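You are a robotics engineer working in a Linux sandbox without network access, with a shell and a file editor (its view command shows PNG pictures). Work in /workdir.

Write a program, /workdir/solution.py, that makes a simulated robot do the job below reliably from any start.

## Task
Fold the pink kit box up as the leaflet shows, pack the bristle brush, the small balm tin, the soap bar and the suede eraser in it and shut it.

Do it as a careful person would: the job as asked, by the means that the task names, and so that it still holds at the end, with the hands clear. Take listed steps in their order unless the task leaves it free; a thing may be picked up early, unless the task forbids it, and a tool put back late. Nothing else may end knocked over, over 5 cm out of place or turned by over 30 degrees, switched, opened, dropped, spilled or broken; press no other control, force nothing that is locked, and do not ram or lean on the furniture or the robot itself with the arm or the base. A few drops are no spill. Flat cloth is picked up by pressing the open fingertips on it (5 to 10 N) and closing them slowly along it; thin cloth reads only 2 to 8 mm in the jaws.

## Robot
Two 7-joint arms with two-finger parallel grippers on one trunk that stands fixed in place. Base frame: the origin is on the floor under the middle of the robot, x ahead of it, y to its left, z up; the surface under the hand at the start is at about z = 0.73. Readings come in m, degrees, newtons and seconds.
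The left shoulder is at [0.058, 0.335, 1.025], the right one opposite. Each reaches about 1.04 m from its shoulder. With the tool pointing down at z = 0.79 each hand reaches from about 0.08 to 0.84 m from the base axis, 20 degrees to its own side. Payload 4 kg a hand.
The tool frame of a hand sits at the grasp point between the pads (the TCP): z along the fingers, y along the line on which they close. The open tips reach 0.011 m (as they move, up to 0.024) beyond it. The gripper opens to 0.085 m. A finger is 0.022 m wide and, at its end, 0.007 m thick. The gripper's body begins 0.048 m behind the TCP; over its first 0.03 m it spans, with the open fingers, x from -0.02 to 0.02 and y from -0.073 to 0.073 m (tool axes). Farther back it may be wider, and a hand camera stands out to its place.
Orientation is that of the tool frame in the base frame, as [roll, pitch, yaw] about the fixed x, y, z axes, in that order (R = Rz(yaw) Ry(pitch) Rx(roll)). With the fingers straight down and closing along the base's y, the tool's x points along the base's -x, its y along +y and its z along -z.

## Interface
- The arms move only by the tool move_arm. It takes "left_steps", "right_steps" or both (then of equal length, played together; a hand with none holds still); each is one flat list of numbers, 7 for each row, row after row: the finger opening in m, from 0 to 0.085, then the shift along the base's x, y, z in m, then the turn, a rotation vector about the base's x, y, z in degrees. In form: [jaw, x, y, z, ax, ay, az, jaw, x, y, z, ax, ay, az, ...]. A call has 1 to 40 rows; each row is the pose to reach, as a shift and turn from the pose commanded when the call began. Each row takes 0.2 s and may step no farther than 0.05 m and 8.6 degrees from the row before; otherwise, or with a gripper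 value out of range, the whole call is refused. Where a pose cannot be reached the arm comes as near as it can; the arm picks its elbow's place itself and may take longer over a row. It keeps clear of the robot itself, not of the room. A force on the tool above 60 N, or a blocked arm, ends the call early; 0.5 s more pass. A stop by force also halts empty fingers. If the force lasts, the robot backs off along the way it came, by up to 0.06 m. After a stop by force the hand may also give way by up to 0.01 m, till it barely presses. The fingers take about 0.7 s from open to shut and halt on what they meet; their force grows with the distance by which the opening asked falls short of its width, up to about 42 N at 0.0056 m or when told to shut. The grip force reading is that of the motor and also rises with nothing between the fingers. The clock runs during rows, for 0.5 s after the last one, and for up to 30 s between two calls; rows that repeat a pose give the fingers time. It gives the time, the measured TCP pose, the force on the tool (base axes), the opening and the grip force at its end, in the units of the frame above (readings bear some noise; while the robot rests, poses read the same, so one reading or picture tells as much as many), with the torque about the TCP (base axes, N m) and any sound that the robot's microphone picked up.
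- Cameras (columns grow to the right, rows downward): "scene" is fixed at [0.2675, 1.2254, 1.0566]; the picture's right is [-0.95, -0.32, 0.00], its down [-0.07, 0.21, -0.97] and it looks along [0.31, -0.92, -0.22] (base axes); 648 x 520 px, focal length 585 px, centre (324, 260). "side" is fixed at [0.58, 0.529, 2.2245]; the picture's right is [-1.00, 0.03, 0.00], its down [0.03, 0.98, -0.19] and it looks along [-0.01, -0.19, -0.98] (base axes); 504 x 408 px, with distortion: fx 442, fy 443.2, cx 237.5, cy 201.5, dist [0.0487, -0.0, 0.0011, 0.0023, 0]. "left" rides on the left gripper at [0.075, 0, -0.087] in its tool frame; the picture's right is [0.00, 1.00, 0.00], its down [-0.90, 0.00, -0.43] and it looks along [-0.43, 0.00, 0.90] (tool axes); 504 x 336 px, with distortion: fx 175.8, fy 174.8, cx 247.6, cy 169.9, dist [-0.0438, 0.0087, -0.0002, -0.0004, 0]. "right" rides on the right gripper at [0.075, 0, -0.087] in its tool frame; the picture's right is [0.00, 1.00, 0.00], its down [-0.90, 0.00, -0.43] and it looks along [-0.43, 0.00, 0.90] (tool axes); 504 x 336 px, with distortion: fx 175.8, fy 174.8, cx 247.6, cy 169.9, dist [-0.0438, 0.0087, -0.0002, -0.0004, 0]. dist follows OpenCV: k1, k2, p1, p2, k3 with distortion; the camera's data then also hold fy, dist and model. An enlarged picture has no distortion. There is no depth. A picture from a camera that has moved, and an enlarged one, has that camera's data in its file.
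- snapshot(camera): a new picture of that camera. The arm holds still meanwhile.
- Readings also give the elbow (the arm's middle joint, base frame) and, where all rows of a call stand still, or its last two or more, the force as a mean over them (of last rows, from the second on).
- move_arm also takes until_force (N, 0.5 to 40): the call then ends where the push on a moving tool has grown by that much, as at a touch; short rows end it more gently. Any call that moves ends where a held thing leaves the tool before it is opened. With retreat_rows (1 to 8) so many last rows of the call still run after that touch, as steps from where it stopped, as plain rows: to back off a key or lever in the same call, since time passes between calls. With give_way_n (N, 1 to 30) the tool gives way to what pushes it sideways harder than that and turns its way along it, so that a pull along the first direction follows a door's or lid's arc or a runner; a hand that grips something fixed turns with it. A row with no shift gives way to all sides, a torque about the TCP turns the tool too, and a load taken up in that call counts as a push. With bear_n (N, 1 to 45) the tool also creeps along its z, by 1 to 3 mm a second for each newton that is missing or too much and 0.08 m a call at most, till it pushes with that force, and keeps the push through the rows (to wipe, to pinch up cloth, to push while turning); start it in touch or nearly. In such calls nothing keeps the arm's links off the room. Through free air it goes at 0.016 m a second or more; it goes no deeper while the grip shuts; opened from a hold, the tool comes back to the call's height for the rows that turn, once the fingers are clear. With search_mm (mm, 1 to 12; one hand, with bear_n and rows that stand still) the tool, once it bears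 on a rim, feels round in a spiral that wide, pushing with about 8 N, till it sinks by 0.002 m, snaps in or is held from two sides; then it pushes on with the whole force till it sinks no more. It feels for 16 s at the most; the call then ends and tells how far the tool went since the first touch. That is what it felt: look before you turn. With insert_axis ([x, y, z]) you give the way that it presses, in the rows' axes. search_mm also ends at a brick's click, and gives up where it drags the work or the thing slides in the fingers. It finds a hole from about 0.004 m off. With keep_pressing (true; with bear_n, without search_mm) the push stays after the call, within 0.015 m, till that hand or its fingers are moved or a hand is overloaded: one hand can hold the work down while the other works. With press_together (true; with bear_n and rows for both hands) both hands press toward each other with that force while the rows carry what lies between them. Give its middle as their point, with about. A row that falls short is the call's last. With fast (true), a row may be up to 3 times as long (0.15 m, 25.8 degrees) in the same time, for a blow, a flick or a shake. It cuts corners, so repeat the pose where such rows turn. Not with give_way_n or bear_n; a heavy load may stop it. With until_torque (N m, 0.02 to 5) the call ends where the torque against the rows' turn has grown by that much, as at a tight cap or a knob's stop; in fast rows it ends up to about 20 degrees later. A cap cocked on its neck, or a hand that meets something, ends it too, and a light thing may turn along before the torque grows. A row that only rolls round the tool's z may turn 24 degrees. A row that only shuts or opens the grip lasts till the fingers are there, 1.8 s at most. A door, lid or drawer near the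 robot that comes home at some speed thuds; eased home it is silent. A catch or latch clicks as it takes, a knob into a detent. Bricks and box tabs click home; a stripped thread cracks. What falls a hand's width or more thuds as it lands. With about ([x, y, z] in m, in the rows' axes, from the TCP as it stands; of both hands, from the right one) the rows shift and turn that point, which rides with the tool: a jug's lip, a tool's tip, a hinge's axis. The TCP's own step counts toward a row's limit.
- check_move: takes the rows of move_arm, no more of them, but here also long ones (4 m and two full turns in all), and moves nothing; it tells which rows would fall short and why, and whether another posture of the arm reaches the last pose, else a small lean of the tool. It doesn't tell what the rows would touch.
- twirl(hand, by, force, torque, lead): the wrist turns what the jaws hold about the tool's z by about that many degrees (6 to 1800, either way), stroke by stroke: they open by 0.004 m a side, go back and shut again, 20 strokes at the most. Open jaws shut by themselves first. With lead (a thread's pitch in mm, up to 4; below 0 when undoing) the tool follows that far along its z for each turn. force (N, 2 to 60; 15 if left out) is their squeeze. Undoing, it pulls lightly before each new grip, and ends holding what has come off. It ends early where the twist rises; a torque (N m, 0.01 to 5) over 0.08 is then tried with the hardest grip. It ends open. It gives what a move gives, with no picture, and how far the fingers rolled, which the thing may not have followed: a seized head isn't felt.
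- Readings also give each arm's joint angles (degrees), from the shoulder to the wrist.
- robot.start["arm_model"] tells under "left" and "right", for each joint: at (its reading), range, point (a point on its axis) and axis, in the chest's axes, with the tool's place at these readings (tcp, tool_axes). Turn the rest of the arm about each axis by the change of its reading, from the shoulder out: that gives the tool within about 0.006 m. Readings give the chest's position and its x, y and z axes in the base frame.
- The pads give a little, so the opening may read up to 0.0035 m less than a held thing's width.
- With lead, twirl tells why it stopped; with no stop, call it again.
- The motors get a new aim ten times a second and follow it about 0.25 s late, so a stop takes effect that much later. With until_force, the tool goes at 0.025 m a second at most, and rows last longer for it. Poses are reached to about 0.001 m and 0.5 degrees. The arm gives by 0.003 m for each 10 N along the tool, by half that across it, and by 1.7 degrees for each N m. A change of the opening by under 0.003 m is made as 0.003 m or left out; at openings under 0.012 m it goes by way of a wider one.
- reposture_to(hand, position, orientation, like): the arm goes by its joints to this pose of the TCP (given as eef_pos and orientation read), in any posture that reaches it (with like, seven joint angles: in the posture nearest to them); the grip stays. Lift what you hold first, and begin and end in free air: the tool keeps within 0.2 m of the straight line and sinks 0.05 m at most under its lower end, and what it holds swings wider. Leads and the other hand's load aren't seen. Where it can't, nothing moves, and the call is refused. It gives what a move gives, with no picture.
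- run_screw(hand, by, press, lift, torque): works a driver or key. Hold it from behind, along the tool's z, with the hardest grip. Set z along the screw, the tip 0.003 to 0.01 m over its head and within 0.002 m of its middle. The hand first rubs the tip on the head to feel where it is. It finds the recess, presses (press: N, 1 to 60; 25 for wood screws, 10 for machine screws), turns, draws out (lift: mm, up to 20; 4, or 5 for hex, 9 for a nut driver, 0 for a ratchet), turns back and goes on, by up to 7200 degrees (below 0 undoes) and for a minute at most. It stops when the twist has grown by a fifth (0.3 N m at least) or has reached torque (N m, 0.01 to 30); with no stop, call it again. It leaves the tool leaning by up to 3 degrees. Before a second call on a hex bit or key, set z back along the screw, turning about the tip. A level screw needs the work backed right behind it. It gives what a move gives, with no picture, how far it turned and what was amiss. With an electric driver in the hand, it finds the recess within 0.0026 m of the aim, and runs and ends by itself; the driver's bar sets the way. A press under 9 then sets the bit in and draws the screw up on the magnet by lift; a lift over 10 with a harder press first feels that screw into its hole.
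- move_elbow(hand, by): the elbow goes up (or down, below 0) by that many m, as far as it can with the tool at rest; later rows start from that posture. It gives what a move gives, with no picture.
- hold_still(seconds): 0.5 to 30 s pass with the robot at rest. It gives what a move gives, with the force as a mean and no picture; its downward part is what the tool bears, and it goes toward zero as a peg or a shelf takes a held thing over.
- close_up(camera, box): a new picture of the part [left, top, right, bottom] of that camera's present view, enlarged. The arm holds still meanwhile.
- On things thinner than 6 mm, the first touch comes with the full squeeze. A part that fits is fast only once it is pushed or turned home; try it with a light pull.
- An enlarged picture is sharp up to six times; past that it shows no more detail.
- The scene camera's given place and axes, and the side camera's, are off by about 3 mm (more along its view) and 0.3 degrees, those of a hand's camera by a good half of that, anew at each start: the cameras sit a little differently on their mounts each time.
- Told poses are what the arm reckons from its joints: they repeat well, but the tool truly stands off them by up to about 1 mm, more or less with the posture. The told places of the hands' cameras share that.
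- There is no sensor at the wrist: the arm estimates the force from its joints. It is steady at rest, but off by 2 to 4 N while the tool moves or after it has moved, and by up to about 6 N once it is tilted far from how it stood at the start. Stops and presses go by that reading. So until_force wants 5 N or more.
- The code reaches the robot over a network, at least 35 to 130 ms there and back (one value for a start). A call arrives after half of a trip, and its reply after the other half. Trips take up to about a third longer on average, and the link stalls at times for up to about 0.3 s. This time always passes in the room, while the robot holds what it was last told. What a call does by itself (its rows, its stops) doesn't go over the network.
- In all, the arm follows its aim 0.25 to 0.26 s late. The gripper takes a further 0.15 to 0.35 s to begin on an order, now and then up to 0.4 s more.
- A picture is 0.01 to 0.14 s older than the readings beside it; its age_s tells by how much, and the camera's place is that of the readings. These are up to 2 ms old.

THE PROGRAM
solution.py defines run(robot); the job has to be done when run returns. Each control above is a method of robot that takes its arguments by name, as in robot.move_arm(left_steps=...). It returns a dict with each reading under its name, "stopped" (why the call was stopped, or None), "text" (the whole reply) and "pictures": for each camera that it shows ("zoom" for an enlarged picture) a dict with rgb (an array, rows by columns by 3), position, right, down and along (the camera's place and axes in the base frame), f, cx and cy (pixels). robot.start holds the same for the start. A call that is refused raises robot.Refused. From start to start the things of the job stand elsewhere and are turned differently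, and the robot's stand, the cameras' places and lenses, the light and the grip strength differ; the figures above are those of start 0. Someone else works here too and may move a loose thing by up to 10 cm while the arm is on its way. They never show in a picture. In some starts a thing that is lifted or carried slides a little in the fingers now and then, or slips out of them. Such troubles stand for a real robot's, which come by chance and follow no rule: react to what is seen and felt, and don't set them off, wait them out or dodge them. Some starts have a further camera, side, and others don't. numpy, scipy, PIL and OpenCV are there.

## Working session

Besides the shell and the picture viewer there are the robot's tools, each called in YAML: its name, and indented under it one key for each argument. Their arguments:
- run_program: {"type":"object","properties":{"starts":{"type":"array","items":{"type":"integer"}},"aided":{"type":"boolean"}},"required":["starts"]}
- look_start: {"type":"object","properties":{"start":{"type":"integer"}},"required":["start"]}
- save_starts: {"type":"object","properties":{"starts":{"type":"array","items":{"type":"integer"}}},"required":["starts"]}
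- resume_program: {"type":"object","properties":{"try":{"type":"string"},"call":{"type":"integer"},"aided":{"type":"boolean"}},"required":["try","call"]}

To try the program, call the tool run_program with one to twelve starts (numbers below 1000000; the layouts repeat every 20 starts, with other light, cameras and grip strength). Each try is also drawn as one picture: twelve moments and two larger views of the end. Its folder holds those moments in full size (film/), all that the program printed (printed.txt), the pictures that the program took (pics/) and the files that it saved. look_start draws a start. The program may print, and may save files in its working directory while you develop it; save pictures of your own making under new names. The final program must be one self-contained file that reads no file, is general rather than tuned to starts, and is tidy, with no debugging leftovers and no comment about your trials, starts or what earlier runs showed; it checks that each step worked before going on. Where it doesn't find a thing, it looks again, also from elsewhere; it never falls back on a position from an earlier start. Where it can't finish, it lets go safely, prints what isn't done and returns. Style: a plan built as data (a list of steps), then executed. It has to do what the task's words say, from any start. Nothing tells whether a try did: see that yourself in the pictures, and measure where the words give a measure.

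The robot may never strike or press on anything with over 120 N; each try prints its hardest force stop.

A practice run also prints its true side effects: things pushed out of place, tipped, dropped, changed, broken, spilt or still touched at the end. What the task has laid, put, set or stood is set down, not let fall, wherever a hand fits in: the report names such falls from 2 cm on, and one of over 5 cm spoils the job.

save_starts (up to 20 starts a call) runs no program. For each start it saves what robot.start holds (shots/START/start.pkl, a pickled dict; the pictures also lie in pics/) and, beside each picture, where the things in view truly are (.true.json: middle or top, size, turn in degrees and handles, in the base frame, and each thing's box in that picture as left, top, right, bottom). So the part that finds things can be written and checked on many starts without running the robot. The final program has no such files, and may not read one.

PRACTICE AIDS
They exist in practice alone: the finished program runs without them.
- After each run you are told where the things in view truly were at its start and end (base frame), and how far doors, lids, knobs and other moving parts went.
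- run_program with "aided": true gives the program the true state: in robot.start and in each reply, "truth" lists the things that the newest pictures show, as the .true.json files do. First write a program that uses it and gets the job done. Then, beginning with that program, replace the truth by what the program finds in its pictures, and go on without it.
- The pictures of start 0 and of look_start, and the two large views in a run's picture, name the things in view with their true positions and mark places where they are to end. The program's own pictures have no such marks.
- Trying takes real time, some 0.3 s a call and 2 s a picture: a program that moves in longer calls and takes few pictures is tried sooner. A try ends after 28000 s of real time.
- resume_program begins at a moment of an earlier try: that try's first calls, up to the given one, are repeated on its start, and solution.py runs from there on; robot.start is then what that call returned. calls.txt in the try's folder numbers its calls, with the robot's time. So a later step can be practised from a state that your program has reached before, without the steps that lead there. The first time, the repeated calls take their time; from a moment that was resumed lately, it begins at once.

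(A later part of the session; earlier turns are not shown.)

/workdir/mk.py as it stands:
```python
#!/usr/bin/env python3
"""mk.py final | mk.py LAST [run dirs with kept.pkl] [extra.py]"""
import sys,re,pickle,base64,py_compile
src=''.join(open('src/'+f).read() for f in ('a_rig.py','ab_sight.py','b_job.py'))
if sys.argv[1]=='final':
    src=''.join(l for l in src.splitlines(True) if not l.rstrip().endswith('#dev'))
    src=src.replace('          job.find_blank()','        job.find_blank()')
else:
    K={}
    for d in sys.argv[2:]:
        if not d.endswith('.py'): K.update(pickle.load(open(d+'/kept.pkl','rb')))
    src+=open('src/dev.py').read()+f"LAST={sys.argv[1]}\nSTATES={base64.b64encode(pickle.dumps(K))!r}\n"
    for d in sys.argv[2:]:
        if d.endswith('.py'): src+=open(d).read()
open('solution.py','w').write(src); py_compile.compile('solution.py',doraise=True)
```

```bash
cd /workdir && cat src/ab_sight.py
```

```text
# ---------------------------------------------------------------- the things

TABLE, BOARD, CARD = 0.73, 0.009, 0.003
HALF_X, HALF_Y, WALL = 0.0765, 0.0915, 0.0495

# size: length, width and height; patch: the coloured part of the top; spot, heading: how it goes into the box
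Good = namedtuple("Good", "size patch spot heading")
GOODS = {
    "bristle brush": Good((0.082, 0.028, 0.021), (0.082, 0.029), (0.031, 0.033), -90),
    "small balm tin": Good((0.05, 0.05, 0.018), (0.041, 0.04), (-0.022, 0.038), 0),
    "soap bar": Good((0.062, 0.04, 0.018), (0.063, 0.041), (-0.021, -0.04), -90),
    "suede eraser": Good((0.054, 0.028, 0.017), (0.055, 0.029), (0.032, -0.047), -90),
}


def mirrored(half):
    return half + [(x, -y) for x, y in half[::-1]]


def cut_blank():
    """{panel: (parent, outline)}, drawn in mm with x toward the lid. Each outline closes along its crease."""
    panels = {
        "base": (None, mirrored([(-76.5, 91.5), (76.5, 91.5)])),
        "front wall": ("base", mirrored([(-76.5, 93), (-125, 93)])),
        "wall top": ("front wall", mirrored([(-125, 90), (-132, 90)])),
        "inner wall": ("wall top", mirrored([(-132, 89), (-179.5, 86), (-179.5, 67), (-182.5, 65), (-182.5, 35),
                                             (-179.5, 33)])),
        "back wall": ("base", mirrored([(76.5, 92), (126, 92)])),
        "lid": ("back wall", mirrored([(126, 87), (270, 87)])),
        "flap": ("lid", mirrored([(270, 82), (310, 70.5)])),
    }
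    for hand, s in SIGN.items():
        for name, parent, outline in (
            ("side", "base", [(-73.5, 91.5), (-73.5, 140.5), (73.5, 140.5), (73.5, 91.5)]),
            ("front ear", hand + " side", [(-73.5, 94.5), (-132.5, 94.5), (-132.5, 129), (-113, 139), (-73.5, 139)]),
            ("back ear", hand + " side", [(73.5, 94), (130.5, 94), (130.5, 129), (110, 139), (73.5, 139)]),
            ("wing", "lid", [(130, 87), (140, 104), (157, 118), (178, 128), (246.5, 128), (263, 87)]),
        ):
            panels[f"{hand} {name}"] = (parent, [(x, s * y) for x, y in outline])
    return {name: (parent, np.c_[np.array(outline) / 1000, np.full(len(outline), CARD / 2)])
            for name, (parent, outline) in panels.items()}


PANELS = cut_blank()
FOLDS = [name for name in PANELS if name != "base"]
CREASES = {("front wall", 2), ("wall top", 2), ("back wall", 2), ("lid", 1), ("lid", 2), ("lid", 3),
           *((hand + " side", edge) for hand in HANDS for edge in (1, 3))}
SLOT = np.array([(-72.5, 32, 3), (-68, 32, 3), (-68, 68, 3), (-72.5, 68, 3)]) / 1000


class Box:
    """Where the blank lies (x, y, yaw) and how far each of its panels is folded."""

    def __init__(self, place, angle=None):
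        self.place = vec(*place)
        self.angle = dict.fromkeys(FOLDS, 0.0) if angle is None else dict(angle)
        self.axes = turn((0, 0, 1), self.place[2])

    def point(self, x, y, z):
        return vec(*self.place[:2], TABLE) + self.axes @ vec(x, y, z)

    def local(self, x, y):
        return (vec(x, y) - self.place[:2]) @ self.axes[:2, :2]

    def pose(self, point, heading, lean=(0, 0), jaw=0.0, spot=(0, 0, 0)):
        """A hand's pose, given in the box's axes."""
        return pose(self.point(*point), heading + self.place[2], self.axes[:2, :2] @ lean, jaw, spot)

    def shapes(self):
        """{panel: (outline, normal)} and the outlines of the slots, in the base frame."""
        frames = {"base": (self.axes, self.point(0, 0, 0))}
        for name in FOLDS:
            parent, outline = PANELS[name]
            axes, origin = frames[parent]
            crease = outline[-1] - outline[0]
            crease *= np.sign(np.cross(crease, outline[1] - outline[0])[2]) / np.linalg.norm(crease)
            folded = axes @ turn(crease, self.angle[name])
            frames[name] = folded, origin + (axes - folded) @ outline[0]
        panels = {name: (PANELS[name][1] @ axes.T + origin, axes[:, 2]) for name, (axes, origin) in frames.items()}
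        return panels, [SLOT * (1, s, 1) @ self.axes.T + self.point(0, 0, 0) for s in (1, -1)]


# ---------------------------------------------------------------- sight

# Colours are the pinkness and the warmth of log RGB, as against the table; shade hardly changes them.
COLOUR_AXES = np.float32([(1, -1.7, 0.7), (0.5, 0.5, -1)])
COLOUR_SPREAD = np.float32([0.05, 0.09])
COLOURS = {"table": (0, 0), "board": (-0.02, 0.33), "card": (0.37, 0.18), "bristle brush": (0.15, 0.29),
           "small balm tin": (-0.26, 0.08), "soap bar": (-0.27, 0.66), "suede eraser": (0.09, -0.31)}
CUT_EDGE = 100
SHUT_FINGERS = np.array(mirrored([(0.06, 0.11), (0.28, 0.18), (0.29, 0.47), (1.2, 1.8)]))[:, ::-1]


class View:
    """A picture of a hand's camera, freed of distortion. `table` is the table's colour, if it is known."""

    def __init__(self, hand, picture, table=None):
        self.hand = hand
        self.origin = vec(*picture["position"])
        self.axes = np.c_[picture["right"], picture["down"], picture["along"]]
        self.focal = vec(picture["f"], picture.get("fy", picture["f"]))
        self.centre = vec(picture["cx"], picture["cy"])
        lens = np.array([[self.focal[0], 0, self.centre[0]], [0, self.focal[1], self.centre[1]], [0, 0, 1]])
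        rgb = cv2.undistort(picture["rgb"].astype(np.float32), lens, vec(*picture.get("dist", [0] * 5)))
        self.size = rgb.shape[1::-1]
        light = cv2.GaussianBlur(rgb.sum(2), (0, 0), 2)
        self.lit = np.clip(light / np.percentile(light, 80) * 6 - 0.7, 0, 1)
        self.trust = cv2.fillPoly(self.lit.copy(), [np.int32(SHUT_FINGERS * self.focal + self.centre)], 0)
        colour = np.log(cv2.GaussianBlur(rgb, (0, 0), 0.6) + 4) @ COLOUR_AXES.T
        self.table = np.median(colour[self.trust > 0.9], axis=0) if table is None else table
        self.colour = colour - self.table
        self.pink = np.clip((self.colour[..., 0] - 0.04) / 0.32, 0, 1)

    def pixels(self, points, mount):
        """Where points fall in the picture; `mount` corrects the camera's place (mm) and axes (degrees)."""
        seen = ((points - self.origin) @ self.axes - mount[:3] / 1000) @ turn(mount[3:], 1)
        return seen[..., :2] / np.maximum(seen[..., 2:], 0.01) * self.focal + self.centre

    def draw(self, shapes, mount):
        """The pink that the blank would show: its faces count fully, its cut edges little."""
        panels, slots = shapes
        canvas = np.zeros((self.size[1] * 3, self.size[0] * 3), np.uint8)
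        fine = lambda points: np.int32((self.pixels(np.array(points), mount) * 3 + 1) * 16)
        nearness = lambda middle: 3 * middle[2] - np.linalg.norm(middle - self.origin)
        for name in sorted(panels, key=lambda name: nearness(panels[name][0].mean(0))):
            outline, normal = panels[name]
            up = normal * CARD / 2 * np.sign((self.origin - outline[0]) @ normal)
            face, back = fine([outline + up, outline - up])
            for edge in range(len(face)):
                cut = edge > 0 and name != "base" and (name, edge) not in CREASES
                band = np.array([face[edge - 1], face[edge], back[edge], back[edge - 1]])
                cv2.fillConvexPoly(canvas, band, CUT_EDGE if cut else 255, shift=4)
            cv2.fillPoly(canvas, [face], 255, shift=4)
            if name == "base":
                cv2.fillPoly(canvas, fine(slots), CUT_EDGE, shift=4)
        drawn = cv2.resize(canvas, self.size, interpolation=cv2.INTER_AREA).astype(np.float32) / 255
        return cv2.GaussianBlur(drawn, (0, 0), 1.2) ** 2

    def misfit(self, shapes, mount, blur):
        gap, stride = (self.draw(shapes, mount) - self.pink) * self.trust, max(1, int(blur))
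        return cv2.GaussianBlur(gap, (0, 0), blur)[::stride, ::stride].ravel() * stride

    def likeness(self, name):
        """For each pixel, how likely it shows this thing. Very dark pixels count only if they are green."""
        seen = np.maximum(self.colour, (-0.3, -1))
        odds = {kind: np.exp(-np.sum(((seen - colour) / COLOUR_SPREAD) ** 2, axis=2) / 2)
                for kind, colour in COLOURS.items()}
        return np.float32(odds[name] / (sum(odds.values()) + np.exp(-12)) * np.maximum(self.lit, seen[..., 0] < -0.2))

    def patches(self, image, middle, radius, mount):
        """Outlines (x, y) of the patches where an image of this view is high, on the level of `middle`."""
        span = np.arange(-radius, radius, 0.001)
        grid = np.dstack([*np.meshgrid(span, span), np.zeros((len(span),) * 2)]) + middle
        mask = np.uint8(cv2.remap(image, np.float32(self.pixels(grid, mount)), None, cv2.INTER_LINEAR) > 0.5)
        for operation, size in ((cv2.MORPH_CLOSE, 5), (cv2.MORPH_OPEN, 7)):
            mask = cv2.morphologyEx(mask, operation, cv2.getStructuringElement(cv2.MORPH_ELLIPSE, (size, size)))
        outlines = cv2.findContours(mask, cv2.RETR_EXTERNAL, cv2.CHAIN_APPROX_NONE)[0]
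        return [np.float32(grid[outline[:, 0, 1], outline[:, 0, 0], :2]) for outline in outlines]


def descend(misfit, start, spread, step, blurs):
    """Gauss-Newton on pictures, from blurred to sharp. Each value is drawn to its start, by its spread."""
    values = start.copy()
    for blur in blurs:
        steps = step * max(1, blur / 2)
        for _ in range(6):
            now = misfit(values, blur)
            slope = np.array([(misfit(values + d, blur) - misfit(values - d, blur)) / (2 * d.sum())
                              for d in np.diag(steps)])
            weighed = slope / (1 + (now / max(1, int(blur)) / 0.4) ** 2)
            change = np.linalg.solve(weighed @ slope.T + np.diag(spread ** -2.0),
                                     weighed @ now + (values - start) / spread ** 2)
            values -= change
            if np.all(abs(change) < 0.15 * steps):
                break
    return values


class Sight:
    """Finds the box, by matching its folded outline, and the goods, by colour, in the hands' pictures."""

    SPREAD, STEP = (0.05, 0.05, 10), (0.001, 0.001, 0.3)

    def __init__(self):
        self.mounts = dict.fromkeys(HANDS, np.zeros(6))

    def misfit(self, views, box, blur, mounts=None):
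        shapes = box.shapes()
        return np.concatenate([view.misfit(shapes, (mounts or self.mounts)[view.hand], blur) for view in views])

    def cost(self, views, box):
        return np.sum(self.misfit(views, box, 1.5) ** 2)

    def matches(self, views, box):
        """Whether the pink in and around the box's outline is mostly what the box explains."""
        shared = either = 0
        for view in views:
            drawn = view.draw(box.shapes(), self.mounts[view.hand])
            near = view.trust * cv2.dilate(drawn, np.ones((21, 21)))
            shared += np.sum(near * np.minimum(drawn, view.pink))
            either += np.sum(near * np.maximum(drawn, view.pink))
        self.share = shared / (either + 1), shared  #dev
        return shared > max(0.65 * either, 2000)

    def fit(self, views, box, blurs, folds=()):
        """The box nearby, with these folds free, that matches the pictures best."""
        build = lambda values: Box(values[:3], {**box.angle, **dict(zip(folds, values[3:]))})
        return build(descend(lambda values, blur: self.misfit(views, build(values), blur),
                             np.r_[box.place, [box.angle[name] for name in folds]],
                             np.r_[self.SPREAD, [8] * len(folds)], np.r_[self.STEP, [1.5] * len(folds)], blurs))

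    def search(self, views, box):
        """The box at the largest pink patch, wherever that lies."""
        found = [box]
        middle = np.mean([outline.mean(0) for outline, _ in Box((0, 0, 0), box.angle).shapes()[0].values()], axis=0)
        for view in views:
            patches = view.patches(view.pink * view.trust, box.point(0.05, 0, CARD), 0.4, self.mounts[view.hand])
            for patch in sorted(patches, key=cv2.contourArea)[-1:]:
                for yaw in (0, 90, 180, -90):
                    place = (*(patch.mean(0) - (turn((0, 0, 1), yaw) @ middle)[:2]), yaw)
                    found.append(self.fit(views, Box(place, box.angle), (16, 8, 3)))
        return min(found, key=lambda box: self.cost(views, box))

    def calibrate(self, views, box):
        """From views with each hand turned two ways, learn how the cameras sit. Returns the box."""
        mounts = lambda values: dict(zip(HANDS, values[3:].reshape(2, 6)))
        values = descend(lambda values, blur: self.misfit(views, Box(values[:3], box.angle), blur, mounts(values)),
                         np.r_[box.place, np.zeros(12)], np.r_[self.SPREAD, np.tile(np.repeat((1.5, 0.2), 3), 2)],
                         np.r_[self.STEP, np.tile(np.repeat((1, 0.2), 3), 2)], (3, 1.5, 0.7))
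        self.mounts = mounts(values)
        return Box(values[:3], box.angle)

    def track(self, views, box, expected):
        """The box after a step that should have brought some folds to the expected angles."""
        found = []
        for angle in ({**box.angle, **expected}, box.angle):
            guess = self.fit(views, Box(box.place, angle), (8, 3))
            for name in [*expected] * min(2, len(expected)):
                trials = [Box(guess.place, {**guess.angle, name: a}) for a in (angle[name], *range(0, 121, 6))]
                guess = min(trials, key=lambda trial: self.cost(views, trial)
                            + 0.3 * abs(trial.angle[name] - angle[name]))
            found.append(self.fit(views, guess, (3, 1.5, 0.7), [*expected]))
            if all(abs(found[0].angle[name] - expected[name]) < 10 for name in expected):
                break
        return min(found, key=lambda box: self.cost(views, box))

    def find(self, view, name, middle, radius):
        """(x, y, yaw) of a good that stands on the level of `middle` and within `radius` of it, or None."""
        good, best, least = GOODS[name], None, 0.35
        for patch in view.patches(view.likeness(name), middle + (0, 0, good.size[2]), radius, self.mounts[view.hand]):
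            centre, sides, yaw = cv2.minAreaRect(patch * 1000)
            fault = np.sum(abs(np.log((vec(max(sides), min(sides)) + 1) / 1000 / good.patch)))
            if fault < least:
                best, least = vec(centre[0] / 1000, centre[1] / 1000, yaw + 90 * (sides[1] > sides[0])), fault
                self.last = sides, fault  #dev
        return best
```

```bash
cd /workdir && wc src/b_job.py && sed -n 1,330p src/b_job.py
```

```text
  568  3598 29770 src/b_job.py


# ---------------------------------------------------------------- the work

def raised(q, by):
    return q + vec(0, 0, by, 0, 0, 0, 0)


def at_height(q, z):
    return np.r_[q[:2], TABLE + z, q[3:]]


def opened(q, jaw):
    return np.r_[q[:6], jaw]


def toward(degrees):
    return vec(cos(degrees), sin(degrees))


def metres(*points):
    return np.array(points) / 1000


class Job:
    """The robot at the box. Points are in the box's axes: x toward the lid, y to the left, z up from the table."""

    def __init__(self, robot):
        self.arms, self.sight = Arms(robot), Sight()
        self.box, self.table, self.views = None, {}, []
        self.attempt, self.load = 0, None

    # ---- moving

    def move(self, paths, **options):
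        """Run {hand: [pose, ...]}. Tells whether a touch that was asked for ended it."""
        stopped = self.arms.move(paths, carrying=bool(self.load), **options)
        if stopped and ("until_force" not in options or "left the tool" in stopped):
            raise Failed(stopped)
        return bool(stopped)

    def go(self, hand, path, **options):
        return self.move({hand: path}, **options)

    def travel(self, goals, height=0.12):
        """Up, across and down to {hand: pose}."""
        over = lambda q: at_height(q, max(height, q[2] - TABLE))
        self.move({hand: [over(self.arms.aim[hand]), over(goal), goal] for hand, goal in goals.items()})

    def press(self, hand, q, force, sideways=(0, 0), free=None):
        """Press down at q till the hand bears with about that force and pushes sideways as asked."""
        free = self.arms.force(hand) if free is None else free
        goal = raised(q, -force / 3000)
        for _ in range(4):
            self.go(hand, [goal], step=0.008)
            miss = -vec(*sideways, -force) - (self.arms.force(hand) - free)
            if abs(miss[2]) < min(0.12 * force, 4) and np.linalg.norm(miss[:2]) < 4:
                break
            goal = goal - np.r_[np.clip(miss / (1600, 1600, 2300), -0.009, 0.009), 0, 0, 0, 0]
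            goal[2] = max(goal[2], q[2] - 0.033)

    def holder(self, x, y, heading, lean):
        """The pose of shut fingers that hold the flat card down."""
        return self.box.pose((x, y, CARD + 0.011 * sin(np.hypot(*lean))), heading, lean)

    def side_holder(self, hand, x, y):
        """The pose in which the other hand holds the card, leaning away from this hand's side."""
        s = SIGN[hand]
        return self.holder(x, -y * s, -90 * s, (0, -25 * s))

    def let_go(self, hand, by=0.01):
        q = np.r_[self.arms.measured(hand)[:3], self.arms.aim[hand][3:]]
        self.go(hand, [q, raised(q, by)], step=0.015)

    def back_off(self):
        """Set down what is carried, let go of the card and lift both hands."""
        arms, load, self.load = self.arms, self.load, None
        for hand in HANDS:
            q = opened(arms.measured(hand), arms.aim[hand][6])
            if arms.holds(hand):
                if hand == load:
                    arms.move({hand: [at_height(q, 0.02)]}, step=0.005, until_force=6)
                    q = arms.aim[hand]
                q = opened(q, min(0.085, arms.width(hand) + (0.012 if hand == load else 0.05)))
            arms.move({hand: [q, q, q, at_height(q, max(0.2, q[2] - TABLE))]}, step=0.02)

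    # ---- looking

    def view(self, hand, table=None):
        return View(hand, self.arms.call("snapshot", camera=hand)["pictures"][hand], table)

    def view_from_sides(self, box):
        self.travel({hand: box.pose((0.05, 0.09 * s, 0.212), 90 * s, (0, 15 * s)) for hand, s in SIGN.items()}, 0.235)
        self.views = [self.view(hand) for hand in HANDS]
        self.table = {view.hand: view.table for view in self.views}
        return self.views

    def find_blank(self):
        """Find the flat blank from the front, then calibrate both cameras on it from the sides as well."""
        headings = {hand: 180 * np.sign(self.arms.aim[hand][3]) for hand in HANDS}

        def view_from_front(box):
            self.travel({hand: box.pose((0, 0.085 * s, 0.2), headings[hand]) for hand, s in SIGN.items()}, 0.22)
            return [self.view(hand) for hand in HANDS]

        for place in ((0.48, 0.12, 0), (0.48, -0.12, 0), (0.38, 0.25, 0), (0.58, 0, 0)):
            views = view_from_front(Box(place))
            box = self.sight.search(views, Box(place))
            if self.sight.matches(views, box):
                break
        else:
            raise Failed("the flat box is nowhere to be seen")
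        if abs(box.place[2]) > 25:
            raise Failed("the box lies turned too far for the arms to fold it")
        views = view_from_front(box)
        self.travel({hand: box.pose((0.05, 0.17 * s, 0.212), headings[hand]) for hand, s in SIGN.items()})
        self.travel({hand: box.pose((0.05, 0.17 * s, 0.212), 90 * s) for hand, s in SIGN.items()})
        self.box = self.sight.calibrate(views + self.view_from_sides(box), box)

    def look(self, expected):
        """Bring the box's place and the folds that were worked on up to date."""
        for _ in range(3):
            views = self.view_from_sides(self.box)
            box = self.sight.track(views, self.box, expected)
            if not self.sight.matches(views, box):
                box = self.sight.track(views, self.sight.search(views, self.box), expected)
            if self.sight.matches(views, box):
                shift, self.box = np.linalg.norm(box.place[:2] - self.box.place[:2]), box
                if shift < 0.03:
                    return
        raise Failed("the box can't be made out")

    # ---- folding

    def lift_edge(self, hand, hinge, out, length, heading, hold, angle, lean=(0, 0)):
        """Prise a flat panel off the table: push its edge toward the crease and drag it up by friction.

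        The panel reaches `length` from `hinge` in the direction `out`, and the other hand holds the card at `hold`.
        Returns the fingertip's pose by distance from the crease and height, and how far the arm gave.
        """
        box, arms, force = self.box, self.arms, 28
        ahead, shift = box.axes[:2, :2] @ toward(out), vec(0, 0)

        def tip(r, z):
            return box.pose((*(hinge + (r + shift[0]) * toward(out)), z + shift[1]), heading,
                            1.5 * toward(out) + lean, spot=(-0.011 * cos(heading - out), 0, 0))

        outside = length + 0.008
        self.travel({hand: tip(outside, 0.02), OTHER[hand]: raised(hold, 0.008)})
        self.press(OTHER[hand], hold, 42, 9 * ahead)
        self.go(hand, [tip(outside, 0.005), tip(outside, -0.002), tip(outside, -0.002)])
        shift[1] = arms.measured(hand)[2] - tip(length, 0)[2]
        if shift[1] > 0.005:
            raise Failed("the finger did not get down to the table")
        r = length - force / 2100
        self.go(hand, [tip(outside, -0.001), tip(r, -0.001)], step=0.005)
        for _ in range(3):
            push = arms.force(hand)[:2] @ ahead
            if push > force - 2:
                break
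            r -= min(0.009, (force - push) / 1400)
            self.go(hand, [tip(r, -0.001)], step=0.005)
        lag = (arms.measured(hand) - arms.aim[hand])[:2] @ ahead
        show(self, f'edge lag={lag*1000:.1f} shift={(r + lag - length)*1000:.1f},{shift[1]*1000:.1f}', 'both')  #dev
        if abs(r + lag - length) < 0.008:
            shift[0] = r + lag - length
        self.go(hand, [tip((length - lag) * cos(a), (length - 0.008) * sin(a)) for a in np.linspace(0, angle, 7)[1:]])
        self.go(hand, [tip(outside, (length - 0.012) * sin(angle))], step=0.012)
        show(self, 'flip', hand)  #dev
        return tip, lag

    def flip(self, hand, hinge, out, length, hold, depth):
        """Raise a flat panel and crease it to `depth` degrees, since card springs back by almost half."""
        tip, lag = self.lift_edge(hand, hinge, out, length, out, hold, 38)
        outside, r = length + 0.008, length - 0.0085
        self.go(hand, [tip(outside, 0.005), tip(outside, 0), tip(outside, 0), tip(length, 0), tip(length - lag / 2, 0)])
        up = [tip((length - lag * share) * cos(a), r * sin(a))
              for a, share in ((12, 0.5), (24, 0.4), (36, 0.25), (50, 0.1), (65, 0))]
        over = [tip(r * cos(a) + CARD / 2 * sin(a), r * sin(a) + CARD / 2 * (1 - cos(a)))
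                for a in [*np.arange(80, depth - 4, 14), depth, depth]]
        self.go(hand, up + over)
        show(self, 'over', hand)  #dev
        self.go(hand, over[-3::-1] + [tip(0.035, 0.04)])

    def raise_side(self, hand):
        self.flip(hand, vec(0, SIGN[hand] * HALF_Y), 90 * SIGN[hand], WALL, self.side_holder(hand, 0, 0.03), 141)
        self.let_go(OTHER[hand])

    def fold_ears(self, hand):
        """Sweep each ear round its crease on the leaning side wall, then nudge that wall up again."""
        s, box, hold = SIGN[hand], self.box, self.side_holder(hand, 0, 0.03)

        def tip(end, a, r=0.045):
            wall = HALF_Y + np.interp(a, (0, 60, 120), (0.0073, 0.0052, 0.0073))
            return box.pose((end * (0.0735 + r * cos(a) + 0.011 * sin(a)), s * (wall - r * sin(a) + 0.014 * cos(a)),
                             0.027 + 0.012 * max(0, sin(a))), 90 * s)

        self.travel({OTHER[hand]: raised(hold, 0.008), hand: box.pose((-0.115, s * 0.14, 0.08), 90 * s)})
        self.press(OTHER[hand], hold, 18)
        for end, ear in ((-1, "front ear"), (1, "back ear")):
            if box.angle[f"{hand} {ear}"] > 82:
                continue
            self.travel({hand: tip(end, -35)}, 0.09)
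            sweep = [tip(end, a) for a in np.linspace(-15, 183, 12)]
            self.go(hand, sweep + sweep[-1:])
            show(self, 'ear', hand)  #dev
            self.go(hand, sweep[-2:3:-1] + [tip(end, 45)])
            self.go(hand, [tip(end, a) for a in (60, 80, 100, 110, 100, 90, 80, 70, 55)] + [raised(tip(end, 55), 0.05)])
            show(self, 'rest')  #dev
        beside = lambda y: box.pose((0, s * y, 0.028), 90 * s, spot=(-0.011, 0, 0))
        self.travel({hand: beside(0.14)}, 0.09)
        self.go(hand, [beside(0.0935), beside(0.0935), beside(0.125)], step=0.015)
        self.let_go(OTHER[hand])

    def lift_front(self):
        """Prise up the front's far edge and push the whole front up against the ears once, to crease it."""
        hold = self.holder(0.015, -0.01, 0, (12, 18))
        tip, _ = self.lift_edge("right", vec(-0.1285, -0.01), 180, 0.051, 0, hold, 48, (0, -12))
        for points, step in (([(-190, 5), (-190, 0), (-190, 0), (-176, 0), (-172, 10), (-162, 28), (-145, 48)], 0.015),
                             ([(-122, 65), (-101, 76), (-84, 80), (-67, 80)], 0.015),
                             ([(-100, 84), (-160, 100)], 0.025)):
            self.go("right", [tip(-0.1285 - x, z) for x, z in metres(*points)], step=step)
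            show(self, 'front', 'right')  #dev
        self.let_go("left")

    def stand_sides(self):
        """Set the right side upright; the open left hand then keeps both up by pressing on the back ears."""
        box = self.box
        around = lambda y, z, jaw: box.pose((-0.035, y, z), 180, jaw=jaw)
        on_ears = lambda y, z: box.pose((0.075, y, z), 0, jaw=0.085)
        self.travel({"right": around(-0.104, 0.07, 0.05), "left": on_ears(0.014, 0.075)}, 0.13)
        self.go("right", [around(*q) for q in metres((-104, 8, 50), (-98, 7, 28), (-93.5, 6, 14), (-91.5, 5, 6))],
                step=0.02)
        self.go("left", [on_ears(*q) for q in metres((14, 58), (7, 50), (0, 44), (0, 28))], step=0.008)
        show(self, 'ears', 'left')  #dev
        self.go("right", [around(-HALF_Y, z, 0.025) for z in (0.006, 0.07)] + [box.pose((-0.08, -0.13, 0.13), 180)])
        show(self, 'off', 'left')  #dev
        if self.arms.measured("left")[2] < on_ears(0, 0.03)[2]:
            raise Failed("the left fingers slipped off the back ears")

    def astride(self, *spans, times=1, tilt=0):
        """The right hand's poses at the front wall, each given by its near and far fingertip's x and height in mm."""
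        return [self.box.pose((near, -0.035, z + 0.0035), 90, (-tilt, -18), far - near, (0, (near - far) / 2, 0))
                for near, far, z in metres(*spans) for _ in range(times)]

    def bend_front(self):
        """Get the right fingers astride the upright front wall, with the inner wall bent down under the far one."""
        def pushing(angles, shift=(0, 0)):
            x, z = (48.5, 7, 36) @ toward(180 - np.cumsum(angles)).T + (-79.5, 1.5) + shift
            return x - 48, x, z

        rest = vec(*[self.box.angle[name] for name in ("front wall", "wall top", "inner wall")])
        if rest[1] + rest[2] < 50:
            upright = vec(90, rest[1] + 7, rest[2] + 8)
            bends = [*np.linspace(rest, upright, 5), *np.linspace(upright, (90, 15, 96), 6)[1:]]
            path = self.astride(pushing(rest, (-28, -10)), *map(pushing, bends))
        else:  # the inner wall is creased already and would land on the ears: the near finger goes first
            path = (self.astride((-122, -37, 26), (-100, -15, 33), (-77, 8, 40), tilt=25)
                    + self.astride((-77, -35, 44), times=4, tilt=25))
        self.travel({"right": path[0]}, 0.13)
        self.go("right", path[1:], step=0.012)
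        show(self, 'below', 'both')  #dev
        self.go("right", self.astride((-76, -41, 42), times=3), step=0.012)
        show(self, 'upright', 'both')  #dev

    def lock_front(self):
        """Roll the front wall over the ears, squeeze it flat and press its tabs into their slots."""
        box, arms = self.box, self.arms
        on_top = lambda z: box.pose((-0.0745, 0.055, z), 90, (0, 22))
        work = lambda *spans, times: self.go("right", self.astride(*spans, times=times), step=0.012)
        self.stand_sides()
        self.bend_front()
        work((-76, -41, 36), (-77, -47, 29), (-77, -55, 23), (-78, -62, 20), (-78, -65, 19), (-78, -65, 19), times=2)
        show(self, f'roll w={arms.width("right")*1000:.1f}', 'both')  #dev
        self.let_go("left", 0.04)
        work((-75, -72, 20), times=4)
        show(self, f'squeeze w={arms.width("right")*1000:.1f}', 'right')  #dev
        if not 0.005 < arms.width("right") < 0.022:
            raise Failed("the front wall did not fold flat round the ears")
        self.go("left", [box.pose((0.03, 0.07, 0.1), 45, (0, 15)), on_top(0.084), on_top(0.062)])
        free, arms.heard = arms.force("left"), ""
        for _ in range(3):
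            work((-78, -69, 20), times=3)
            self.press("left", on_top(0.057), 47, free=free)
            show(self, 'lock', 'both')  #dev
            if "click" not in arms.heard:
                self.go("right", self.astride((-78, -69, 13), times=2), step=0.004)
                show(self, 'drag', 'both')  #dev
            work((-81, -63, 13), times=3)
            if "click" in arms.heard:
                break
            self.let_go("left", 0.005)
            work((-75, -72, 20), times=4)
        self.let_go("left", 0.06)
        self.go("right", self.astride((-105, -20, 30), times=3) + self.astride((-105, -20, 90)))

    def draw_near(self):
        """Slide the tray toward the robot, so that both hands reach the lid's far end."""
        box, way = self.box, self.box.place[0] - 0.44
        if way > 0.008:
            hook = lambda x, z: box.pose((x, 0, z), 0, jaw=0.085, spot=(-0.011, 0, 0))
            self.travel({"left": hook(-0.05, 0.022), "right": box.pose((-0.1, -0.22, 0.2), -90)})
            self.go("left", [hook(-0.068 - way, 0.022)], step=0.012)
            self.go("left", [hook(-0.055 - way, 0.022), hook(-0.055 - way, 0.08)])
            self.box = Box((*box.point(-way, 0, 0)[:2], box.place[2]), box.angle)

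    def fold_wing(self, hand):
        """Crease the lid's wing, and push the back ear well in so that the wing will pass it."""
        s, box = SIGN[hand], self.box
        self.flip(hand, vec(0.21, s * 0.087), 90 * s, 0.041, self.side_holder(hand, 0.2, 0.035), 98)
        sweep = [box.pose((0.0735 + 0.044 * cos(a) + 0.011 * sin(a), s * (HALF_Y - 0.044 * sin(a) + 0.0125 * cos(a)),
                           0.028), 90 * s) for a in np.linspace(50, 178, 9)]
        self.travel({hand: sweep[0]}, 0.09)
        self.go(hand, sweep + sweep[-1:])
        self.go(hand, sweep[-2:1:-1] + [raised(sweep[1], 0.05)])
        self.let_go(OTHER[hand])

    def fold_flap(self):
        self.flip("left", vec(0.27, 0), 0, 0.0405, self.holder(0.16, -0.01, -90, (-10, -25)), 186)
        self.let_go("right")

    def behind_lid(self, wall, lid=0, reach=0.124):
        """The pose of the shut left hand that holds the back wall and the lid at these angles."""
        if lid == 0:
            x = HALF_X + np.interp(wall, (20, 50), (0.191, 0.194)) * cos(wall) + CARD / 2 * sin(wall)
            z = 0.194 * sin(wall) - 0.02
        else:
            x, z = HALF_X - reach * sin(lid) + CARD / 2 * cos(lid), 0.05 + reach * cos(lid) + CARD / 2 * sin(lid)
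        return self.box.pose((x, 0, z), 0, spot=(-0.011, 0, 0))
```

```bash
cd /workdir && sed -n 330,570p src/b_job.py
```

```text
    def raise_back(self):
        """Lift the lid by its flap, get behind it and push the back wall upright, to crease it."""
        box, hold = self.box, self.holder(-0.025, -0.01, -90, (-10, -25))

        def flap(a, jaw, up=0.015):
            return box.pose((HALF_X + 0.194 * cos(a) - up * sin(a), 0, CARD / 2 + 0.194 * sin(a) + up * cos(a)),
                            -90, (-a, 0), jaw)

        rest = box.angle["back wall"]
        self.travel({"left": flap(rest, 0.03, 0.055), "right": raised(hold, 0.008)}, 0.1)
        self.press("right", hold, 20)
        self.go("left", [flap(rest, 0.03), flap(rest, 0), flap(rest, 0)])
        show(self, f'pinch w={self.arms.width("left")}', 'both')  #dev
        self.go("left", [flap(a, 0) for a in np.linspace(rest, 48, 7)[1:]])
        self.go("left", [flap(a, 0) for a in (40, 32, 24, 18)] + [flap(18, 0.03)] * 2 + [flap(18, 0.03, 0.06)])
        show(self, 'released', 'both')  #dev
        self.travel({"left": self.behind_lid(8) + np.r_[box.axes[:, 0] * 0.014, 0, 0, 0, 0]}, 0.14)
        self.go("left", [self.behind_lid(a) for a in (8, 15, 22, 30, 40, 50, 60, 70, 80, 90)]
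                + [self.behind_lid(90, a) for a in (8, 16)], step=0.025)
        show(self, 'over', 'left')  #dev
        self.go("left", [self.behind_lid(90, 8)] + [self.behind_lid(a) for a in (85, 70, 55, 40, 30)])
        self.let_go("right")

    # ---- packing

    def unpacked(self):
        """The goods that the last look did not show in their places in the box."""
        def in_place(name):
            seen = [self.sight.find(view, name, self.box.point(0, 0, CARD), 0.1) for view in self.views]
            seen = [self.box.local(*place[:2]) for place in seen if place is not None]
            log(name, [((p - GOODS[name].spot) * 1000).round() for p in seen])  #dev
            return any(np.all(abs(place - GOODS[name].spot) < 0.012) for place in seen)

        return [name for name in GOODS if not in_place(name)]

    def packer(self, y):
        """Travel goals that keep one hand away, and the hand that packs a good which lies at this y."""
        hand = "left" if max(self.box.place[1], y) > 0.23 else "right"
        if hand == "left":
            return hand, {"right": self.box.pose((0.05, -0.6, 0.25), -90)}
        return hand, {"left": self.box.pose((0.05, 0.25, 0.25), 90)}

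    def level(self, place):
        """The height of the highest thing that a good at this place may stand on."""
        return CARD if np.all(abs(self.box.local(*place[:2])) < (HALF_X, HALF_Y)) else BOARD

    def seek(self, name):
        """Look for a good beside the box and in it, from one place after another."""
        for x, y, heading in ((0.03, -0.25, -90), (-0.02, -0.04, -90), (0.03, -0.35, -90), (0.02, -0.29, -30),
                              (-0.06, -0.2, -120), (0, 0.12, -90), (0, 0.28, -90)):
            q = self.box.pose((x, y, 0.15), heading)
            hand, away = self.packer(q[1])
            self.travel({hand: q, **away}, 0.16)
            place = self.sight.find(self.view(hand, self.table[hand]), name, np.r_[q[:2], TABLE + BOARD], 0.22)
            record(self, 'seek', name, place)  #dev
            if place is not None:
                return place
        raise Failed(f"the {name} is nowhere to be seen")

    def hover(self, name, place, jaw):
        """Bring an open hand over a good, and follow the good till it is seen to lie right under the hand."""
        good = GOODS[name]
        hand, away = self.packer(place[1])
        for _ in range(4):
            heading = (place[2] + 180) % 180 - 180 if good.size[0] > good.size[1] else -40 * (self.attempt % 3)
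            floor = np.r_[place[:2], TABLE + self.level(place)]
            for back, height in ((0, 0.065), (0.075, 0.1)):  # a highlight may hide its colour from one place
                self.travel({hand: pose(floor + (*(-back * toward(heading)), height), heading, jaw=jaw), **away}, 0.09)
                seen = self.sight.find(self.view(hand, self.table[hand]), name, floor, 0.14)
                record(self, 'hover', name, seen)  #dev
                if seen is not None:
                    break
            else:
                break
            shift, place = np.linalg.norm(seen[:2] - place[:2]), seen
            if shift < 0.008:
                q = pose(np.r_[place[:2], floor[2] + 0.065], heading, jaw=jaw)
                self.go(hand, [q])
                return hand, q
        raise Failed(f"the {name} is no longer where it was seen")

    def pack_one(self, name):
        box, arms, good = self.box, self.arms, GOODS[name]
        width = good.size[1]
        grip, jaw = width - 0.005, width + (0.024, 0.012, 0.008)[self.attempt % 3]
        hand, q = self.hover(name, self.seek(name), jaw)
        tips_at = lambda q, z, jaw: at_height(q, z + tip_reach(jaw))
        self.go(hand, [tips_at(q, -0.003, jaw)], step=0.005, until_force=6)
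        floor = arms.measured(hand)[2] - TABLE - tip_reach(jaw)
        show(self, f'touch {floor*1000:.1f}', hand)  #dev
        if floor > BOARD + 0.005:
            raise Failed(f"a finger met something at the {name}")
        q = tips_at(q, floor + 0.003, width)
        self.go(hand, [q] + [opened(q, grip)] * 3)
        show(self, f'grip {name} w={arms.width(hand)*1000:.1f} g={arms.state[hand+"_grip_force"]}', hand)  #dev
        if not arms.holds(hand) or abs(arms.width(hand) - width) > 0.005:
            raise Failed(f"the {name} is not in the fingers")
        self.load = hand
        over = lambda x, y, z: opened(box.pose((x, y, z), good.heading, jaw=width), grip)
        lifted = lambda z: tips_at(opened(q, grip), z, width)
        if box.local(*q[:2])[1] < -0.17:
            path = [lifted(0.046), over(good.spot[0], -0.17, 0.046), over(good.spot[0], -0.15, 0.07)]
        else:
            path = [lifted(0.07)]
        self.go(hand, path + [over(*good.spot, 0.07)], step=0.03)
        self.go(hand, [over(*good.spot, 0.002)], step=0.005, until_force=6)
        show(self, 'down', hand)  #dev
        self.load, q = None, opened(arms.aim[hand], width + 0.009)
        self.go(hand, [q, q, q, at_height(q, 0.11)])

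    def pack(self):
        """Pack each good that is not in its place yet, with a second try for one that got away."""
        for name in self.unpacked():
            for _ in range(2):
                try:
                    self.pack_one(name)
                    break
                except Failed as reason:
                    print(f"packing the {name}: {reason}")
                    self.back_off()

    # ---- shutting

    def straddle(self, hand, lid, depth, lift=0.0):
        """One fingertip lies on the lid, the other beside its wing, `depth` inside the wing's upright place."""
        s, jaw, slope = SIGN[hand], 0.066, 90 - lid
        ahead = np.interp(lid, (41, 62), (0.08, 0.094))
        x, z = HALF_X - ahead, 0.05 + (ahead * sin(slope) + CARD / 2) / cos(slope)
        return self.box.pose((x + 0.011, s * (0.0885 - depth), z - jaw * sin(35) + lift), 0, (0, 35 * s), jaw,
                             (0, -s * jaw / 2, 0))

    def shoehorn(self, x, z):
        lean = (-23, -np.clip(100 * (self.box.place[1] - 0.13), 0, 14))
        return self.box.pose((x, -0.04, z), 180, lean, spot=(-0.011, 0, 0))

    def hold_front(self):
        """Lay the right fingers on the front wall: they hold the tray and lead the lid's flap in like a shoehorn."""
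        self.travel({"right": self.shoehorn(-0.095, 0.067)})
        self.go("right", [self.shoehorn(-0.059, 0.067)], step=0.02)
        self.press("right", self.shoehorn(-0.059, 0.061), 15)
        show(self, 'guide', 'right')  #dev

    def lower_lid(self):
        """Swing the lid over; both hands then squeeze its wings in and lower them between the sides."""
        box = self.box
        self.hold_front()
        self.travel({"left": self.behind_lid(28) + vec(0.008, 0, 0, 0, 0, 0, 0)}, 0.22)
        self.go("left", [self.behind_lid(a) for a in (32, 40, 50, 60, 70, 80, 90)]
                + [self.behind_lid(90, a) for a in (10, 20, 30, 38, 44, 41)], step=0.025)
        show(self, 'up', 'both')  #dev
        self.let_go("right")
        self.go("right", [box.pose((-0.1, -0.16, 0.1), 90, (-10, -25)), self.straddle("right", 41, -0.075, 0.01),
                          self.straddle("right", 41, -0.035, 0.006), self.straddle("right", 41, -0.035)])
        self.go("left", [raised(self.arms.aim["left"], 0.02), self.straddle("left", 41, -0.035, 0.04),
                         self.straddle("left", 41, -0.035)])
        for stage in ((41, 0), (41, 0.006), (48, 0.006), (54, 0.006), (54, -0.015), (54, -0.015, 0.04)):
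            self.move({hand: [self.straddle(hand, *stage)] for hand in HANDS}, step=0.01)
            show(self, f'straddle {stage}', 'both')  #dev

    def shut_lid(self):
        """Push the lid down, its flap sliding along the right fingers into the box, and press it home."""
        on_lid = lambda a: self.behind_lid(90, a, 0.095)
        self.hold_front()
        self.travel({"left": on_lid(55)}, 0.16)
        for a in (64, 69, 74, 79):
            self.go("left", [on_lid(a)], step=0.015)
            show(self, f'lid {a}', 'both')  #dev
        self.go("right", [self.shoehorn(-0.085, 0.07), self.box.pose((-0.11, -0.1, 0.1), 180, (-5, -15))])
        for a in (84, 88, 92, 95):
            if self.go("left", [on_lid(a)], step=0.015, until_force=15):
                break
        show(self, f'lid {a}', 'left')  #dev
        self.let_go("left", 0.1)


# ---------------------------------------------------------------- the plan

# folds: {panel: (least, usual, most)}, the angles at which the card has to rest afterwards
Step = namedtuple("Step", "what action arguments folds packs", defaults=((), {}, False))
LEANING, SQUARE, EAR, WING = (48, 70, 100), (80, 89, 100), (80, 90, 112), (33, 46, 75)

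PLAN = [
    *[Step(f"raise the {hand} side", Job.raise_side, (hand,), {f"{hand} side": LEANING}) for hand in HANDS[::-1]],
    *[Step(f"fold the {hand} ears in", Job.fold_ears, (hand,),
           {f"{hand} front ear": EAR, f"{hand} back ear": EAR, f"{hand} side": LEANING}) for hand in HANDS[::-1]],
    Step("lift the front wall", Job.lift_front, (), {"front wall": (20, 35, 95), "inner wall": (-5, 22, 70)}),
    Step("roll the front wall over the ears and lock it", Job.lock_front, (),
         {"front wall": SQUARE, "wall top": (65, 90, 115), "inner wall": (65, 90, 115),
          "left side": SQUARE, "right side": SQUARE}),
    Step("draw the tray within reach", Job.draw_near),
    *[Step(f"fold the lid's {hand} wing", Job.fold_wing, (hand,), {f"{hand} wing": WING, f"{hand} back ear": EAR})
      for hand in HANDS[::-1]],
    Step("fold the lid's flap", Job.fold_flap, (), {"flap": (78, 91, 115)}),
    Step("raise the back wall", Job.raise_back, (), {"back wall": (26, 35, 60)}),
    Step("pack the brush, the tin, the soap and the eraser", Job.pack, packs=True),
    Step("lower the lid with its wings inside", Job.lower_lid, (),
         {"back wall": (72, 85, 100), "lid": (50, 64, 100), "left wing": (70, 87, 115), "right wing": (70, 87, 115)}),
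    Step("shut the lid with its flap tucked in", Job.shut_lid, (),
         {"back wall": (84, 90, 100), "lid": (86, 92, 105), "flap": (65, 91, 125)}),
]
ATTEMPTS = 4


def carry_out(job, step):
    """Do a step and look at the outcome; do it again till the outcome is right."""
    for job.attempt in range(ATTEMPTS):
        try:
            step.action(job, *step.arguments)
        except Failed as reason:
            print(f"{step.what}: {reason}")
            job.back_off()
        job.look({name: usual for name, (_, usual, _) in step.folds.items()})
        record(job, step.action.__name__, *step.arguments)  #dev
        amiss = [f"the {name} stands at {job.box.angle[name]:.0f} degrees"
                 for name, (least, _, most) in step.folds.items() if not least <= job.box.angle[name] <= most]
        if step.packs:
            amiss += [f"the {name} is not in its place" for name in job.unpacked()]
        if not amiss:
            return
        print(f"{step.what}: {', '.join(amiss)}")
    raise Failed(", ".join(amiss))


def run(robot):
    job, left = Job(robot), list(PLAN)
    try:
        left = begin(job, left)  #dev
        if job.box is None:  #dev
          job.find_blank()
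        record(job, 'flat'); keep(job, left)  #dev
        while left:
            carry_out(job, left[0])
            left.pop(0)
            if keep(job, left): return  #dev
        print("The box is folded, packed and shut.")
    except (Failed, robot.Refused) as reason:
        job.back_off()
        print(f"Stopped: {reason}. Not done: {'; '.join(step.what for step in left)}.")
```

```bash
cd /workdir && cat src/dev.py; cat lg.sh; cat mont.py; ls start0/pics; ls runs | tail -20
```

```text
# ---------------------------------------------------------------- development helpers
import time, pickle, base64, builtins
np.set_printoptions(precision=1, suppress=True, linewidth=200)
SHORT={'left side':'sL','right side':'sR','left front ear':'feL','right front ear':'feR','left back ear':'beL','right back ear':'beR','front wall':'fw','wall top':'top','inner wall':'in','back wall':'bw','lid':'lid','left wing':'wL','right wing':'wR','flap':'flap'}
TRUTH={}
LOG=open('log.txt','w')
def log(*a): builtins.print(*a,file=LOG,flush=True)
def print(*a): builtins.print(*a); log('   PRINT',*a)
_call=Arms.call
NCALL=[0]; PICS={}
def note(r):
    if r.get('truth'): TRUTH['fresh']=set()
    for t in r.get('truth') or []:
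        n=t['name'].replace('pink kit box ','').replace('lid wing','wing').replace('lid flap','flap'); n=SHORT.get(n,n); TRUTH[n]=t; TRUTH['fresh'].add(n)
def call(self,name,**a):
    r=_call(self,name,**a); old=TRUTH.get('fresh',set()); note(r); NCALL[0]+=1
    if name=='snapshot':
        PICS[a['camera']]=r['pictures'][a['camera']]
        if TRUTH: TRUTH['fresh']|=old
    if r.get('stopped') and 'as much as was asked' not in r['stopped']: log('   STOP',NCALL[0],r['stopped'].replace('stopped in ','')[:90])
    for l in r['text'].split('\n'):
        if any(w in l for w in ('sound','heard','short','click','thud')): log('   NOTE',NCALL[0],l.replace('approached as far as the arm can','')[:160])
    return r
Arms.call=call
def show(job,tag,hand=None,quiet=False):
    a=job.arms; o=f"[{NCALL[0]}] {tag}: "
    if TRUTH and not quiet:
        b=TRUTH['pink kit box']; hide=('feL','feR','sL','sR','fw','in') if TRUTH.get('fw',{}).get('now',0)>85 and TRUTH.get('wR',{}).get('now',0)>20 else [k for k in ('feL','feR','beL','beR') if 83<TRUTH.get(k,{}).get('now',0)<94]
        o+=' '.join(f"{k}{'' if k in TRUTH['fresh'] else '?'}={TRUTH[k]['now']:.0f}" for k in SHORT.values() if k in TRUTH and abs(TRUTH[k]['now'])>1.4 and k not in hide)
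        o+=f" box {b['centre'][0]*1000:.0f},{b['centre'][1]*1000:.0f},{b['yaw']+90:.0f}"+(f" tilt {b['tilt']}" if b['tilt'] else '')
    for h in ([hand] if hand in HANDS else HANDS if hand else []):
        o+=f" |{h[0]} z{(a.measured(h)[2]-TABLE-tip_reach(a.width(h)))*1000:.0f} e"+','.join(f"{v:.0f}" for v in (a.measured(h)-a.aim[h])[:3]*1000)+' F'+','.join(f"{v:.0f}" for v in a.force(h))
    if tag in ('guide',): o+=' J '+' '.join(h[0]+','.join(f"{a.state[h+'_joint angles'][k]:.0f}" for k in (2,4,5,6)) for h in HANDS)
    log(o)
def true_place():
    b=TRUTH['pink kit box']; F=TRUTH['fresh']; P=[(0,0)]; Q=[b['centre'][:2]]
    flat=lambda *ks: all(k in TRUTH and abs(TRUTH[k]['now'])<2.5 for k in ks)
    for k,p,ok in (('sL',(0,.0915),1),('sR',(0,-.0915),1),('fw',(-.0765,0),1),('bw',(.0765,0),1),('lid',(.126,0),flat('bw')),('flap',(.27,0),flat('bw','lid'))):
        if ok and k in F: P.append(p); Q.append(TRUTH[k]['pivot'][:2])
    for k in ('lid','flap'):
        if k in F and 'bw' in F and 'lid' in F and not flat('bw'):
            w,l=TRUTH['bw']['now'],TRUTH['lid']['now']
            P.append((.0765+.0495*cos(w)+(.144*cos(w+l) if k=='flap' else 0),0)); Q.append(TRUTH[k]['pivot'][:2])
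    P,Q=np.array(P),np.array(Q); p,q=P-P.mean(0),Q-Q.mean(0)
    S=(p*p).sum(); y0=b['yaw']+90
    yaw=np.degrees(np.arctan2((p[:,0]*q[:,1]-p[:,1]*q[:,0]).sum(),(p*q).sum())) if S>0.004 else y0
    w=S/(np.degrees(.0003)**2); yaw=(yaw*w+y0/.09)/(w+1/.09)
    return np.r_[Q.mean(0)-turn((0,0,1),yaw)[:2,:2]@P.mean(0),yaw]
NREC=[0]; LASTANG={}
def record(job,tag,*more):
    NREC[0]+=1; b=job.box; aided='pink kit box' in TRUTH
    pickle.dump(dict(pics=dict(PICS),truth=dict(TRUTH),place=true_place() if aided else b.place,est=(b.place,b.angle),mounts=job.sight.mounts,table=job.table,more=more),open(f'rec_{NREC[0]:02d}_{tag}.pkl','wb')); PICS.clear()
    if tag in ('seek','hover'):
        n,p=more; o='none' if p is None else f'{p*(1000,1000,1)} {np.round(job.sight.last[0])}'
        if p is not None and n in TRUTH: o+=f" err {(p[:2]-TRUTH[n]['centre'][:2])*1000} {(p[2]-TRUTH[n]['yaw']+90)%180-90:.0f}"
        return log(f'[{NCALL[0]}] {tag} {n}',o)
    o=f"[{NCALL[0]}] == {tag} {' '.join(more)} t={job.arms.state['time']:.0f} {b.place*(1000,1000,1)} m{job.sight.share[0]:.2f} "
    o+=' '.join(f"{SHORT[k]}={v:.0f}"+(f"/{TRUTH[SHORT[k]]['now']:.0f}" if SHORT[k] in TRUTH else '') for k,v in b.angle.items() if v!=LASTANG.get(k,0)); LASTANG.update(b.angle)
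    if aided: o+=f" err {(b.place-true_place())*(1000,1000,1)}"
    log(o)
KEPT={}
def keep(job,left):
    KEPT[(round(job.arms.state['time'],1),round(job.arms.state['left_eef_pos'][1],2))]=dict(call=NCALL[0],left=len(left),place=job.box.place,angle=job.box.angle,mounts=job.sight.mounts,table=job.table,aim=dict(job.arms.aim))
    pickle.dump(KEPT,open('kept.pkl','wb'))
    return len(PLAN)-len(left)>=LAST
_init=Arms.__init__
def init(self,robot):
    robot.start.setdefault('arm_model',{'left':{'axis':[[0,0,-1]]*7},'right':{'axis':[[0,0,1]]*7}}); note(robot.start); _init(self,robot)
Arms.__init__=init
def begin(job,left):
    st=job.arms.state
    if st['time']<0.1: return left
    K=pickle.loads(base64.b64decode(STATES))
    k=K[min(K,key=lambda k:abs(k[0]-st['time'])+50*abs(k[1]-st['left_eef_pos'][1]))]
    job.box=Box(k['place'],k['angle']); job.sight.mounts=k['mounts']; job.table=k['table']; LASTANG.update(k['angle'])
    exact=min(abs(k_[0]-st['time']) for k_ in K if K[k_] is k)<0.5; left=left[len(left)-k['left']:]
    job.arms.aim=k['aim'] if exact else {h:np.r_[job.arms.measured(h,k['aim'][h][3])[:6],k['aim'][h][6]] for h in HANDS}
    job.look({} if exact else {n:u for n,(_,u,_) in left[0].folds.items()}); return left
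#!/bin/bash
# usage: lg.sh run start [grep pattern]
d=$(ls -d runs/*$1_start$2 | tail -1); echo "== $d"; grep -E "${3:-.}" $d/log.txt | cut -c1-${4:-150}
import sys,cv2,numpy as np
def mont(files,out,cols=3,w=None,scale=1):
    ims=[cv2.imread(f) for f in files]
    ims=[cv2.resize(i,None,fx=scale,fy=scale,interpolation=cv2.INTER_CUBIC if scale>1 else cv2.INTER_AREA) for i in ims]
    H=max(i.shape[0] for i in ims);W=max(i.shape[1] for i in ims)
    rows=(len(ims)+cols-1)//cols
    M=np.zeros((rows*H,cols*W,3),np.uint8)
    for k,i in enumerate(ims):
        cv2.putText(i,files[k].split('/')[-1],(3,15),0,0.5,(0,255,255),1)
        M[k//cols*H:k//cols*H+i.shape[0],k%cols*W:k%cols*W+i.shape[1]]=i
    cv2.imwrite(out,M)
if __name__=='__main__':
    mont(sys.argv[4:],sys.argv[1],int(sys.argv[2]),scale=float(sys.argv[3]))
000_left.json
000_left.png
000_right.json
000_right.png
000_scene.json
000_scene.png
000_side.json
000_side.png
055_start53
055_start63
055_start65
055_start68
055_start69
055_start70
055_start76
055_start77
055_start79
056_start76
057_start76
058_start65
058_start68
058_start69
058_start70
058_start77
058_start79
058_start82
059_start76
060_start76
```

```bash
cd /workdir && ./mk.py final && awk 'length>120' solution.py | head; grep -n "show(\|record(\|log(" solution.py; tail -18 solution.py; ./mk.py 99
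```

```text
254:        colour = np.log(cv2.GaussianBlur(rgb, (0, 0), 0.6) + 4) @ COLOUR_AXES.T
396:            fault = np.sum(abs(np.log((vec(max(sides), min(sides)) + 1) / 1000 / good.patch)))
            amiss += [f"the {name} is not in its place" for name in job.unpacked()]
        if not amiss:
            return
        print(f"{step.what}: {', '.join(amiss)}")
    raise Failed(", ".join(amiss))


def run(robot):
    job, left = Job(robot), list(PLAN)
    try:
        job.find_blank()
        while left:
            carry_out(job, left[0])
            left.pop(0)
        print("The box is folded, packed and shut.")
    except (Failed, robot.Refused) as reason:
        job.back_off()
        print(f"Stopped: {reason}. Not done: {'; '.join(step.what for step in left)}.")
```

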